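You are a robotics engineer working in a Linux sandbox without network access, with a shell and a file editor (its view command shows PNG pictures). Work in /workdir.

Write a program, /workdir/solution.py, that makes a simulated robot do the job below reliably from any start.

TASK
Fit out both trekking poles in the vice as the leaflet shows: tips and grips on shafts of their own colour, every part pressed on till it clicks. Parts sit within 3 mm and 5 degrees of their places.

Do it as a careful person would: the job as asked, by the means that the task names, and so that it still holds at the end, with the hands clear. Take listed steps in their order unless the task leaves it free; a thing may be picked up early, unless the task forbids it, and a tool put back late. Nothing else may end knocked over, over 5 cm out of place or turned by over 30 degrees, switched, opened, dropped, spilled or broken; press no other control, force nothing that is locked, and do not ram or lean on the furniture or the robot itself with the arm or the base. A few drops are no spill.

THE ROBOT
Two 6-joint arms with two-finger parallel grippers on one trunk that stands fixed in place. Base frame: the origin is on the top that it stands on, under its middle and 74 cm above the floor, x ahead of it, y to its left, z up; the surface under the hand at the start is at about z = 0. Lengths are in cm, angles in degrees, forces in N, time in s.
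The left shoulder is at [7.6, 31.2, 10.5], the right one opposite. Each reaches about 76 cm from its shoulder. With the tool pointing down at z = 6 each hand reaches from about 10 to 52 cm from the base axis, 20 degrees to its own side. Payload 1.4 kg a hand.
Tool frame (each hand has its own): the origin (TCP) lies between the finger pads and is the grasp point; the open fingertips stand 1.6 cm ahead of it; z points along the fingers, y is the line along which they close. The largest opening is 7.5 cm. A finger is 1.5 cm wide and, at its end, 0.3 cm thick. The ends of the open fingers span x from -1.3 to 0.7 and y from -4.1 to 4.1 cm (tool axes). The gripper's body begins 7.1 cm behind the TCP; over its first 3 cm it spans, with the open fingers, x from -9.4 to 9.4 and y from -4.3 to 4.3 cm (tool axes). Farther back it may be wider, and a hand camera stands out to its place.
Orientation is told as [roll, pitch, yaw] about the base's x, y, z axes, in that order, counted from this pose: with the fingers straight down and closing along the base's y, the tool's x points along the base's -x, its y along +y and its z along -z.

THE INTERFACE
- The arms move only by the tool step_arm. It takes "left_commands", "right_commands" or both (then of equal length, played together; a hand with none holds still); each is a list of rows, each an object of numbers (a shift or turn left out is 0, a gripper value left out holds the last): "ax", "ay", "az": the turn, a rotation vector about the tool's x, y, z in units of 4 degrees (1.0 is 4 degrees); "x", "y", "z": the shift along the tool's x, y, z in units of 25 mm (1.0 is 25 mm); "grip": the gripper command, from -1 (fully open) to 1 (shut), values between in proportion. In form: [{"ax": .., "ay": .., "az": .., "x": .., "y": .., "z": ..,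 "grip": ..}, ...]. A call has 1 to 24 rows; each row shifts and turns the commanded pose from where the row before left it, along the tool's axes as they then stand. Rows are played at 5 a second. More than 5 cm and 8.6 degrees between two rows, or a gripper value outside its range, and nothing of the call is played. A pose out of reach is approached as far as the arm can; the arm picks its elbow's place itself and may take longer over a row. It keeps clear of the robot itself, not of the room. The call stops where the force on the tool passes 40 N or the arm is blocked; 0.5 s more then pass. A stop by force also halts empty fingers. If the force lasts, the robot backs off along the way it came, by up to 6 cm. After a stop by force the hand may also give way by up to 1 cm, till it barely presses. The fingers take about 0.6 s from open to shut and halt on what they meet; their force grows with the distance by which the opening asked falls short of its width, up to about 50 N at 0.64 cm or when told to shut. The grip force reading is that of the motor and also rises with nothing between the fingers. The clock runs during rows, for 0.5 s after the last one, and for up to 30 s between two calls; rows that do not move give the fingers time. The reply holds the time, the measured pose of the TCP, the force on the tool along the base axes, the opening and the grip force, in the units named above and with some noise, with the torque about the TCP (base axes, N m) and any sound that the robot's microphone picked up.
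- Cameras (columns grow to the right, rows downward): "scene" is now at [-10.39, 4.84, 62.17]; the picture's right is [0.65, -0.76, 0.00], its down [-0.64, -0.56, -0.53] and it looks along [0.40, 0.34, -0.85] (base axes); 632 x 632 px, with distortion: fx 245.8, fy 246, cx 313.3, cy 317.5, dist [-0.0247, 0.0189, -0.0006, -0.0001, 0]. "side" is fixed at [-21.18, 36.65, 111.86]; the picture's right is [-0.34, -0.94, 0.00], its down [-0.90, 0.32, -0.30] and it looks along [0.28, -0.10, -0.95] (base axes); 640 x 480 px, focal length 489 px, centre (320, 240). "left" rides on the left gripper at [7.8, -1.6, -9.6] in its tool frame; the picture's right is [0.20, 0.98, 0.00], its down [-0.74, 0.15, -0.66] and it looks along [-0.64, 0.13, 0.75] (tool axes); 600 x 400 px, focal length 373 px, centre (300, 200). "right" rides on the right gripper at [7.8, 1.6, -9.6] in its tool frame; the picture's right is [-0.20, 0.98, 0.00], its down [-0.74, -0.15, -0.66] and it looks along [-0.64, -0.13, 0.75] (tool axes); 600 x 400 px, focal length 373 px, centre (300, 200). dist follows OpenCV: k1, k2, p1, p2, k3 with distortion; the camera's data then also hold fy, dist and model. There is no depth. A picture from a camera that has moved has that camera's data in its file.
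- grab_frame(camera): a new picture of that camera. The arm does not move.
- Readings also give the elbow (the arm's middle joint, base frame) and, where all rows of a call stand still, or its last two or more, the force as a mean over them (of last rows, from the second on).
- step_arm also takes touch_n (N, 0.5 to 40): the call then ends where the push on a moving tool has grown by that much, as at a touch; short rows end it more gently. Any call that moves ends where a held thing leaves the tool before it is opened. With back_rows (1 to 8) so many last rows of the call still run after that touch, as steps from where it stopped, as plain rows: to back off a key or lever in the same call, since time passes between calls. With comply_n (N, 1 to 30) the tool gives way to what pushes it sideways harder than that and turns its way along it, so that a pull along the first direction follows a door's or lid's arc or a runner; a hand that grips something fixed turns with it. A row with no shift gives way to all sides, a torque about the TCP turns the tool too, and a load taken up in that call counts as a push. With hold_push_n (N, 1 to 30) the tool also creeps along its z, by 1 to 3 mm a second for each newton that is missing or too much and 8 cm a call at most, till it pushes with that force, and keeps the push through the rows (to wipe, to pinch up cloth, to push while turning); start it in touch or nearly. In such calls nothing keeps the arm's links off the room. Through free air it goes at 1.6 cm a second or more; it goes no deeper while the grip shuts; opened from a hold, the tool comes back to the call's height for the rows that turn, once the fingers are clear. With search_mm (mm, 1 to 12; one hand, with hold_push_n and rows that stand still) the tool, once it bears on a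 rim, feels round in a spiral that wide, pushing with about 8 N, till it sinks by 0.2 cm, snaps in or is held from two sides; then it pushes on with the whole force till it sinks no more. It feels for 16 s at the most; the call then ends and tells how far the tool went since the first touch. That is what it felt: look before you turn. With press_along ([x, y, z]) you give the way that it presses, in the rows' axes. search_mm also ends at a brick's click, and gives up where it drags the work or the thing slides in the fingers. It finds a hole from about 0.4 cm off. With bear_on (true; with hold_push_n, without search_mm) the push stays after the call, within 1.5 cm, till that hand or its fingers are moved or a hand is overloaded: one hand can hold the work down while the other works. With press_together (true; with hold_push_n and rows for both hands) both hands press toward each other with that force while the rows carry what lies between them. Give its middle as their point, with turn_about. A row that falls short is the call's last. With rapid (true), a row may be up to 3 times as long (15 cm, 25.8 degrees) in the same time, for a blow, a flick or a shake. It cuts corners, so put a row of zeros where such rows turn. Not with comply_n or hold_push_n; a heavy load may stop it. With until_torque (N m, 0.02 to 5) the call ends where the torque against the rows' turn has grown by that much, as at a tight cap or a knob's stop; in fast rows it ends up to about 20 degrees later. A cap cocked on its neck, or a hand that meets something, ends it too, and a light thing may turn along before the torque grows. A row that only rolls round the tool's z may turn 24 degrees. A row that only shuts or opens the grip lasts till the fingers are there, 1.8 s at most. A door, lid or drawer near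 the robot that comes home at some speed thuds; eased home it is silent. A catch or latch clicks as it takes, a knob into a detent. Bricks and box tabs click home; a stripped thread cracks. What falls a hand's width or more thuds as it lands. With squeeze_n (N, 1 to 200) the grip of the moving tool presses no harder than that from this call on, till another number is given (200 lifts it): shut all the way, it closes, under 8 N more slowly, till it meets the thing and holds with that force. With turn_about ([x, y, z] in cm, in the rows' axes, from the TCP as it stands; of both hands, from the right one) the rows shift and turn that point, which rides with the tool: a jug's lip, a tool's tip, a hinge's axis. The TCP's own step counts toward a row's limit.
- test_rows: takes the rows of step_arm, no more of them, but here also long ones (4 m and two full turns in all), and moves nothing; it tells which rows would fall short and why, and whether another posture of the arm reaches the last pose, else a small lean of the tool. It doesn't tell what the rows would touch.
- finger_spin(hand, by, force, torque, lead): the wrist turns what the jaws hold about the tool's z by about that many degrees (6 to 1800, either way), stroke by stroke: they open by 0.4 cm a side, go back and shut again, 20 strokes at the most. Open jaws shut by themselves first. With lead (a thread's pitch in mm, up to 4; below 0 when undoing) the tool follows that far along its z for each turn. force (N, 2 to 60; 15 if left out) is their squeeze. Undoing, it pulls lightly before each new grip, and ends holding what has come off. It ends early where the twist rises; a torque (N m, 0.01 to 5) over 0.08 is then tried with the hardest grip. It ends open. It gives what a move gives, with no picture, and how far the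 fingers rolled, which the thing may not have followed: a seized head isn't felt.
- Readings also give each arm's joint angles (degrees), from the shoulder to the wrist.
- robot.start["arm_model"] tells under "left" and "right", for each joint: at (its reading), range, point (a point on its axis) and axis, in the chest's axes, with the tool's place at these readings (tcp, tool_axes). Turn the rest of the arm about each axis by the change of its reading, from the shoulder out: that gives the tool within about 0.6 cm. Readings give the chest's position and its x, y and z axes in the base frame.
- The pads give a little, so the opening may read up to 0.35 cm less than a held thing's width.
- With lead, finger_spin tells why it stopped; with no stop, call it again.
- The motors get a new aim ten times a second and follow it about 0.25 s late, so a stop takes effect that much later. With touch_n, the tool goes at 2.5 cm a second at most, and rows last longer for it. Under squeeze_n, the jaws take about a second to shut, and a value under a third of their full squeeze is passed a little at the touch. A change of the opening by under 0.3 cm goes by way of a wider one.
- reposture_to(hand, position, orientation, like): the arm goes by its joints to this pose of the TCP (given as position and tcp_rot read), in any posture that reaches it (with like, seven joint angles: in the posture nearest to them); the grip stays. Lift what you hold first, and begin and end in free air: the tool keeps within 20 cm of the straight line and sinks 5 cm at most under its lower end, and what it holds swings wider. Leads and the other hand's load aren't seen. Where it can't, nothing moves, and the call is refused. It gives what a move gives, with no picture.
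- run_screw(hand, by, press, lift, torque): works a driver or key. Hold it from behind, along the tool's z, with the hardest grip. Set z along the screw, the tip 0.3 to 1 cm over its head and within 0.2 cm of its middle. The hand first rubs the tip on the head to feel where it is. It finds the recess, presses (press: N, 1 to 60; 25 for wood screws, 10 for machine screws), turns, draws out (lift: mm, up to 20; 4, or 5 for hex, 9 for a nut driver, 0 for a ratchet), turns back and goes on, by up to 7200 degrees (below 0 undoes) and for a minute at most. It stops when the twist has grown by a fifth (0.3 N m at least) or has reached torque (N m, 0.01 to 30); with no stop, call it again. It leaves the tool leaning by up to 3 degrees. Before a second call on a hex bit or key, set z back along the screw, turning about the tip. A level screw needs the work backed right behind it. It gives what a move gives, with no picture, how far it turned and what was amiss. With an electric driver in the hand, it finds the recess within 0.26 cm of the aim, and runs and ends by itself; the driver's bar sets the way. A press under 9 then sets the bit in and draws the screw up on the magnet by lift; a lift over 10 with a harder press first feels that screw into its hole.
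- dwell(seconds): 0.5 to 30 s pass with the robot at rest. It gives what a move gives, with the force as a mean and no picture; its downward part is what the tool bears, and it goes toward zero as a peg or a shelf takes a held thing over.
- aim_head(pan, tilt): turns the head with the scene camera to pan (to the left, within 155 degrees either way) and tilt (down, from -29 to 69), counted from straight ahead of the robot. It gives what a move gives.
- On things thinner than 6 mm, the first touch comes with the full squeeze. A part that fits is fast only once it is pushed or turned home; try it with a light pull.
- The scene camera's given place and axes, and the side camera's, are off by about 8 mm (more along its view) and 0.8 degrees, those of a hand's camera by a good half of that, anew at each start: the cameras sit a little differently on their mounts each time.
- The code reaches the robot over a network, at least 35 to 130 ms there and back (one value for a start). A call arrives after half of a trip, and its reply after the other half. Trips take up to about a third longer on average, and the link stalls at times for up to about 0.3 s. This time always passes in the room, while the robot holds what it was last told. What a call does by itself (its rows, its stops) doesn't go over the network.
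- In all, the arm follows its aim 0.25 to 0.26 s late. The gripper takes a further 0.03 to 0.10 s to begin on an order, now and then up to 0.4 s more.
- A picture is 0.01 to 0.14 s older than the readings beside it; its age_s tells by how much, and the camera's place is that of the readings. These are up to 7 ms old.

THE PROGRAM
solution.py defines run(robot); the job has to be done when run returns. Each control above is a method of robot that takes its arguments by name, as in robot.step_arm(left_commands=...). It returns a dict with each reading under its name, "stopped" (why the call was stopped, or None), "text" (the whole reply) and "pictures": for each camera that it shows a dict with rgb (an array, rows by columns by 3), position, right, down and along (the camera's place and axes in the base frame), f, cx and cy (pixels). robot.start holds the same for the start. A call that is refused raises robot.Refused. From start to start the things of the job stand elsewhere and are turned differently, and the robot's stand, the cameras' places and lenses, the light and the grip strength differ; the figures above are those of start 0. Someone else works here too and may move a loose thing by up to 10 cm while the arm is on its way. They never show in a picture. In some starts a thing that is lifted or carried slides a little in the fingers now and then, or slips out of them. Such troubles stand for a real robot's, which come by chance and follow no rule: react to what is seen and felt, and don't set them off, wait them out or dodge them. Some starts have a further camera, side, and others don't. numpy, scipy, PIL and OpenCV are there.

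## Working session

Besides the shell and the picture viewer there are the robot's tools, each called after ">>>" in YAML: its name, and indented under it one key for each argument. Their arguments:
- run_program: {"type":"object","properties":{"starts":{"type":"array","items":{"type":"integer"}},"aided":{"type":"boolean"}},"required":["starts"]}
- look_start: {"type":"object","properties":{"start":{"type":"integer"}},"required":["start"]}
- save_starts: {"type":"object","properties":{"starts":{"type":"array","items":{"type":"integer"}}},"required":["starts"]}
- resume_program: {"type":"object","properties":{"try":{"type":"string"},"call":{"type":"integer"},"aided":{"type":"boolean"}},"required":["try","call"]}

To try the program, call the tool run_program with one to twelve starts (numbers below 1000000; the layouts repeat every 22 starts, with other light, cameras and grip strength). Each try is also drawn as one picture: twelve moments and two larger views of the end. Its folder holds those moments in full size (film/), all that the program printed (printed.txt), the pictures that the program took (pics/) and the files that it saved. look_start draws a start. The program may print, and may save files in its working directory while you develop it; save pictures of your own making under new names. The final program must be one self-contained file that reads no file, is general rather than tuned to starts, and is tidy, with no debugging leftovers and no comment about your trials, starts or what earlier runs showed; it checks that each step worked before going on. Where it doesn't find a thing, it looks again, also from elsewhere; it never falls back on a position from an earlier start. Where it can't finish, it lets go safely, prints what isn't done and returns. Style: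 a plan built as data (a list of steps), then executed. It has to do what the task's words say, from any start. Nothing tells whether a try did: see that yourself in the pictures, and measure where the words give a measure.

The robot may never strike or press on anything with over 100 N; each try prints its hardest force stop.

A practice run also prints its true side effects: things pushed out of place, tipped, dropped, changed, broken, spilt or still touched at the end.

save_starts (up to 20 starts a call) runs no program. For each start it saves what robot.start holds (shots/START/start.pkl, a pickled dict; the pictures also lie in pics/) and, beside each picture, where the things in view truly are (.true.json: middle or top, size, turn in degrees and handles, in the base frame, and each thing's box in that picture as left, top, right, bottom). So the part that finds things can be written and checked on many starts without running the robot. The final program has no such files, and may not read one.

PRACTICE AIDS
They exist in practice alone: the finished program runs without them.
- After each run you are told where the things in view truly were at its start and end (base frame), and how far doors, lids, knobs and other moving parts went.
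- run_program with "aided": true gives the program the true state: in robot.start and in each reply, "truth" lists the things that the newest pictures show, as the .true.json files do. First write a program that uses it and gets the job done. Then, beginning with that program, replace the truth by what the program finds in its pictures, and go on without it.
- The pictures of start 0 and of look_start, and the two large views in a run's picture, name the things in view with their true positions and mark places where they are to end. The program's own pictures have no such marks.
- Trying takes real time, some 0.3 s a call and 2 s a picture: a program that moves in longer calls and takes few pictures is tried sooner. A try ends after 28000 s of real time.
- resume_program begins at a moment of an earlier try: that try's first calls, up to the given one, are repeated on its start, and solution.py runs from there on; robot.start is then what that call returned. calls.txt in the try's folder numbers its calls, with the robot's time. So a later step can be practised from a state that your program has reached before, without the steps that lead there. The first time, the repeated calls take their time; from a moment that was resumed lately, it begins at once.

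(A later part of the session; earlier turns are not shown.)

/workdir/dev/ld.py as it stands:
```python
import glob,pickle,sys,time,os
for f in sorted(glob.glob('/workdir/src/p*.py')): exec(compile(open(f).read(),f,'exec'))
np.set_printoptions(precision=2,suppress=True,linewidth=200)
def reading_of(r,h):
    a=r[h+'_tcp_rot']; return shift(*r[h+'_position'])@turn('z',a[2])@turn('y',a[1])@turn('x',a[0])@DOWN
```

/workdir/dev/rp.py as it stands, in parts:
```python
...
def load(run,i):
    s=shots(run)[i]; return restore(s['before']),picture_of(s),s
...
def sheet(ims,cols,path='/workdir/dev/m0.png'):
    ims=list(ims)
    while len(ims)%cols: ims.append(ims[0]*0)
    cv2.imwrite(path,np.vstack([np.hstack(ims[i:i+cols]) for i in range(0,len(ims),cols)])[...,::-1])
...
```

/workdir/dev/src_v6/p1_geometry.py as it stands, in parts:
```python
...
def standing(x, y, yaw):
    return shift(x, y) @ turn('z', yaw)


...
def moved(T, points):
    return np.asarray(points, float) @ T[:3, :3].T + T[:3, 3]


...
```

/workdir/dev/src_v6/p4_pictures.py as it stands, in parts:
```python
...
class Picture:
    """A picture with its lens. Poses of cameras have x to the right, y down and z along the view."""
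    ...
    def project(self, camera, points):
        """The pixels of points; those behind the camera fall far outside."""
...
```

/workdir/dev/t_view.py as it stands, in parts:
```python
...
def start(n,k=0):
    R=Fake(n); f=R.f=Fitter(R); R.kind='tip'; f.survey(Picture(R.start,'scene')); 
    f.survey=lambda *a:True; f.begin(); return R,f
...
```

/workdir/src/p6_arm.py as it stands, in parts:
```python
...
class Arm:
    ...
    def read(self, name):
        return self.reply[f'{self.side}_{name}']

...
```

```bash
cd /workdir && export OMP_NUM_THREADS=1; cat > dev/t_x.py <<'E'
exec(open('/workdir/dev/rp.py').read())
LAY=pickle.load(open('/workdir/dev/layouts.pkl','rb'))
ims=[]
for n in (0,3,8,13):
    st=pickle.load(open(f'/workdir/shots/{n}/start.pkl','rb'))
    name='side' if 'side' in st['pictures'] else 'scene'
    pic=Picture(st,name); T=standing(*LAY[n]['leaflet'])
    h,y=np.meshgrid(np.linspace(1.03,-.03,450),np.linspace(22,-22,660),indexing='ij')
    P=moved(T,np.stack([-9.65+14.6*h,y,.25+26.25*h],-1))
    ims.append(cv2.remap(st['pictures'][name]['rgb'],np.float32(pic.project(pic.given,P)),None,cv2.INTER_CUBIC))
sheet(ims,2)
E
python3 dev/t_x.py
```

```text
(no output)
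```

View /workdir/dev/m0.png

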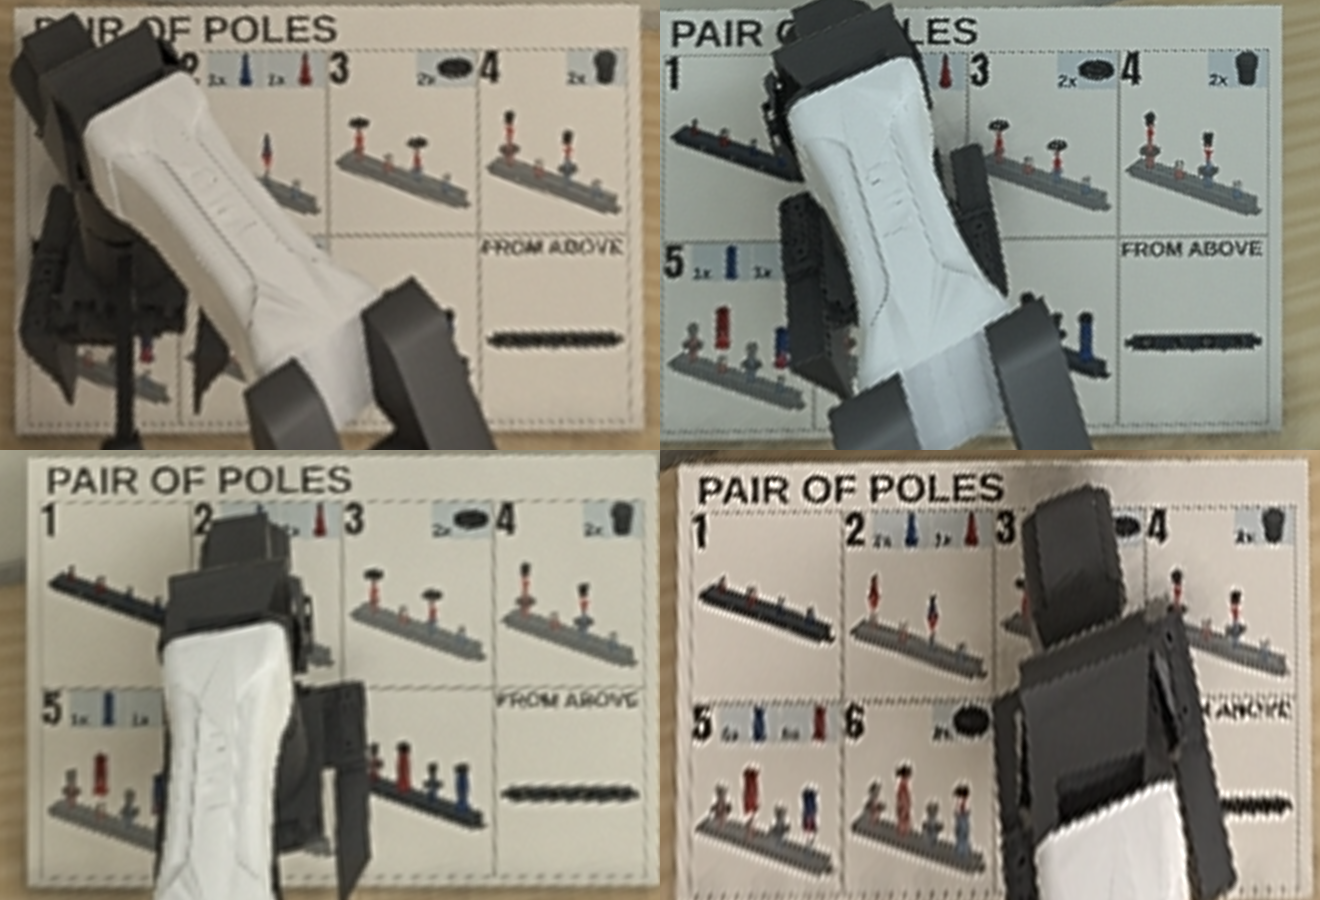

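```bash
cd /workdir && cat src/p*.py > /tmp/final.py && python3 -m pyflakes /tmp/final.py; wc /tmp/final.py; awk 'length>120' /tmp/final.py | wc -l;  awk 'length>120 {print length": "FILENAME":"FNR": "$0}' src/p*.py | sed 's/src\///' | cut -c1-200
```

```text
 1756 11669 94046 /tmp/final.py
64
125: p1_geometry.py:168:         moments = [0.3 * self.UPPER * math.sin(upper), 0.2 * (self.FORE[0] * math.cos(fore) + self.FORE[2] * math.sin(fore)),
127: p3_bench.py:16: WALLS = np.r_[grid((43,), np.arange(-69, 70, 4), np.arange(4, 42, 4)), grid(np.arange(-30, 43, 4), (68,), np.arange(4, 54, 4))]
122: p3_bench.py:25:         'basket': Turned('black', (0.82, 0), (1.25, 0), (1.25, 0.2), (2.51, 0.84), (2.52, 1.22), (1.25, 0.7), (1.25, 1.6),
123: p3_bench.py:31:         'cap': Turned('black', (0, 1.1, 'hollow'), (0.85, 1.1, 'hollow'), (0.85, 0), (1.65, 0), (1.77, 0.24), (1.78, 1.18),
129: p3_bench.py:47:     leaflet = Block('paper', [(x + back, y, z) for x, z in ((-9.65, 0.25), (4.9, 26.5)) for back in (0, 0.3) for y in (-21, 21)])
127: p3_bench.py:49:     leaflet.cloud = np.concatenate([np.linspace((x, y, 0), (4.9, y, 27.5), 18) for x in (-10, 9.7) for y in range(-22, 23, 2)])
122: p3_bench.py:52:               'neck': Thing(Turned('robot', (0, 0), (4.8, 0), (4.8, 5), (3, 7.5), (3, 10.6), (0, 10.6)), 'base', shift()),
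121: p3_bench.py:53:               'mast': Thing(Turned('robot', (0, 0), (2.2, 0), (2.2, 40), (0, 40)), 'base', shift(z=10) @ turn('y', -14))}
125: p3_bench.py:55:         things[f'vice tab {end}'] = Thing(box('vice', (-1.18, 1.18), (17.95 * end, 20.15 * end), (0, 0.45)), 'vice', shift())
132: p3_bench.py:57:         things[f'{colour} {size} stub'] = Thing(stub_shape(colour, 0.59 if size == 'thin' else 0.89), 'vice', shift(0, y, VICE_TOP))
139: p3_bench.py:82:         self.links = {'upper': Block('robot', np.r_[grid((-1.2, 1.2), (-3.4, 3.4), (-3, 29.4)), grid((-3, 3), (-3.4, 3.4), (-1.2, 27.6))]),
125: p3_bench.py:99:         return self.finger_solids(links['tool'], opening) + [(shape, links[name]) for name in parts for shape in parts[name]]
121: p4_pictures.py:177:     off = np.stack([(((tones - mode - np.float32(s)) * np.float32([0.45, 1, 1])) ** 2).sum(-1) for s in SHADES.values()])
123: p4_pictures.py:192:                 + [(shade, z, face(z, (-y, y)), 0.3) for z in (1, 4, 8) for shade, y in (('paper', 20.2), ('table', 22.2))]
127: p4_pictures.py:197:     return ([('board', 1, rim, 2.0), ('board', 1, grid((-4.5, 1.5), (-4, 0, 4)), 0.5), ('table', 0.5, rim * (1.22, 1.32), 1.5)]
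121: p4_pictures.py:217:         level = cv2.remap(np.where(hidden, np.float32(0.55), shades[shade]), uv, None, cv2.INTER_LINEAR, borderValue=0.3)
122: p5_belief.py:63:         return dict(zip(('column', 'upper', 'fore'), linkage.links(q if true is None else true)), tool=tool, base=shift())
132: p5_belief.py:90:         return {name: (thing.shape, frames[thing.frame] @ thing.at) for name, thing in self.things.items() if thing.frame in frames}
133: p5_belief.py:94:         return self.solids() | {f'{side} {i}': solid for side, arm in self.arms.items() for i, solid in enumerate(arm.solids(arm.q))}
136: p5_belief.py:138:         """Learn from the edges of a frame. Returns the share that matches, for each thing in plain view; nothing if they do not fit."""
123: p5_belief.py:157:                 return {name: good[e['name'] == name].mean() for name in set(e['name']) if (e['name'] == name).sum() >= 20}
128: p5_belief.py:162:         """Put a part at the best fit from guesses (parent, pose, deviations), the likeliest first. Returns whether one fits."""
127: p5_belief.py:172:                 states.append((share + 0.6 * shading - 0.03 * min(rank, 4), self.x, self.P, self.rests, thing.frame, thing.at))
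127: p5b_stray.py:12:     GRID = np.stack(np.meshgrid(np.arange(*TABLE[:2], STEP), np.arange(*TABLE[2:], STEP), [LEVEL], indexing='ij'), -1)[:, :, 0]
123: p5b_stray.py:14:     MIMICS = {'red': ('paper', 'robot'), 'blue': ('paper', 'robot'), 'black': ('paper', 'robot', 'black', 'grey', 'steel'),
121: p5b_stray.py:48:         return np.sqrt(np.min([(((tones - want) / np.float32([0.15, slack, slack])) ** 2).sum(-1) for want in wants], 0))
131: p5b_stray.py:53:         _, _, stats, middles = cv2.connectedComponentsWithStats(cv2.morphologyEx(mask, cv2.MORPH_CLOSE, np.ones((5, 5), np.uint8)))
129: p5b_stray.py:65:         window = lambda array, r: array[np.ix_(*(np.arange(c - r, c + r + 1).clip(0, n - 1) for c, n in zip(cell, array.shape)))]
124: p5b_stray.py:102:         """The spot to look at next, None at the end, and how often a hint has led there by then. Far hints have to wait."""
129: p5b_stray.py:111:         chance = cv2.GaussianBlur(room / (((self.cells - self.last) ** 2).sum(-1) + 25) ** 1.5, (0, 0), 4 / Evidence.STEP) * room
124: p6_arm.py:113:         points = np.concatenate([moved(T, shape.cloud) for shape, T in solids] + pegs + [moved(belief.pose('vice'), WALLS)])
127: p6_arm.py:126:         gaps[0] = min(gaps[0], moved(links['tool'], body.corners)[:, 2].min(), moved(links['tool'], body.tips)[:, 2].min() + 2)
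133: p6_arm.py:167:         for share, lean in itertools.product((1, 0.5, 0), (0, 3, 6, 10, -5, 15, 20, -10, 25, 30, -20, 40, 50, -30, 60, -45, 75, 90)):
121: p6_arm.py:168:             lifted = self.linkage.joints(pointing(spot, bearing(out) + share * wrapped(yaw - bearing(out)), tilt + lean))
124: p6_arm.py:174:         """The stops of a way from start to goal that keeps off everything, as low as that allows; None if there is none."""
140: p6_arm.py:190:             ups = [[q, self.raised(q, min(height, tool[2, 3] + 7)), self.raised(q, height, reach)] for q, tool in zip((start, goal), tools)]
127: p6_arm.py:192:         for demands, stops in itertools.product(((0.3, 1), (0.15, 1), (0.08, 1), (0.08, 0.8), (0.08, 0.6), (0.08, 0.4)), ways):
137: p6_arm.py:217:         poses = [standing(*self.linkage.base[:2], yaw * self.linkage.sign) @ pointing((19, 0, 22), 0, 15) for yaw in (55, 40, 25, 10, 0)]
125: p7_job.py:61:         self.around_source = self.cloud[~(beside(self.middle, self.shape.bound + 4) & (self.cloud[:, 2] < self.floor + 0.4))]
122: p7_job.py:71:         yaws = self.arm.facing(self.middle) + TWISTS if self.upright else bearing(self.source[:3, 2]) + np.array([0, 180])
130: p7_job.py:83:         It costs to twist the wrist, to have a grip stand in the view, and to open the fingers less for a part that lies in a gap.
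149: p7_job.py:93:         return heapq.merge(*(self.arm.options([(cost + more, poses, (yaw, opening)) for cost, poses, yaw in candidates], self.around_source, opening)
129: p7_job.py:99:         for twist, slant in itertools.product(TWISTS if -14 < lean < 44 else (), (0, 9) if spec.entry > spec.seat + 6 else (0,)):
126: p7_job.py:101:             cost = abs(lean) / 3 + max(0, lean - 25) / 2 + abs(twist) / 20 + slant / 2 + (self.arm.reach(self.stub) / 22) ** 2
132: p7_job.py:102:             candidates.append((cost, [threading(self.stub, spec, way, z) @ hand for z in (spec.entry + 1.5, spec.seat - 0.5)], way))
128: p7_job.py:106:         """Options to let the part go on a free spot of the table at a tilt, by its pose. It must be easy to take from there."""
124: p7_job.py:116:             again = pointing(spot + 2.5 * UP, bearing(-pose[:3, 2]) if tilt % 180 else arm.facing(spot), 42 if tilt else 15)
122: p7_job.py:117:             candidates.append((cost + abs(twist) / 30 + 8 * fall, [shift(z=2.5) @ pose @ hand, pose @ hand, again], pose))
123: p7_job.py:121:         """Options to bring the part onto its stub (aim 0) or, failing that, as near to upright as may be (aims 1 to 3)."""
121: p7_job.py:135:         arm, points, others, candidates = self.arm, moved(self.source, self.shape.cloud), cKDTree(self.around_source), []
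131: p7_job.py:144:                     candidates.append((cost + abs(twist) / 60, [shift(z=4) @ tool, tool, shift(*7 * way) @ tool], (tool, 7 * way)))
121: p7_job.py:188:         """A picture from where the hand camera sees a point well, if need be from aside, with the fingers well clear."""
121: p7_job.py:192:         screens = cKDTree(cloud[(np.linalg.norm((cloud - target)[:, :2], axis=1) > 3) & (cloud[:, 2] > target[2] + 1.5)])
149: p7_job.py:193:         for z, lean, back, twist in grid(lowest + np.array([0, 2, 4, 7, 10]), (-35, -20, -8, 0, 10, 20, 30), (0, 3, 6, 9, 13, 18), (-35, 0, 20, 50)):
135: p7_job.py:235:             if self.spot(frame, picture, belief.pose(picture.camera), (x - 13, x + 13, y - 13, y + 13)) and self.check(picture, frame):
123: p7_job.py:249:             self.measure('vice', spots[np.abs(arm.reach(moved(self.belief.pose('vice'), spots)) - reach).argmin()], lowest)
135: p7_job.py:261:         """Look at a loose part afresh; returns whether it lies as thought, upside down or as other guesses say. If not, it is lost."""
126: p7_job.py:263:         guesses = [('base', T, spread(0.35, 0.35, 0.15, 3, 3, 3)) for T in (pose, pose @ shift(z=shape.top) @ turn('y', 180))]
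126: p7_job.py:281:         guesses = [('base', shift(x, y, z), spread(0.15, 0.15, 0.5, 3, 3, 0)) for z in np.arange(spec.seat, spec.entry + 0.5)]
129: p7_job.py:282:         guesses += [('base', standing(x, y, yaw) @ shift(z=spec.entry - 0.4) @ turn('y', tilt), spread(0.15, 0.15, 0.2, 7, 7, 7))
129: p7_job.py:322:             belief.things[other].at, belief.things[other].frame = (belief.pose(other), 'base') if found else (shift(), 'missing')
126: p7_job.py:342:         guess = lambda doubt, slid=0: (side, held @ shift(z=-slid), spread(0.15 * doubt, 0.05, 0.15 * doubt, 1, 2 * doubt, 0))
135: p7_job.py:353:         """The best move of a part, if any: the arm, the tool's pose in the part's frame, and the yaw and the opening for taking it."""
144: p7_job.py:579:         steps = [functools.partial(step, part) for part in held for step in ([self.let_go] if self.on_stub(part) else [self.recover, self.put])]
python3.13: No module named pyflakes
```

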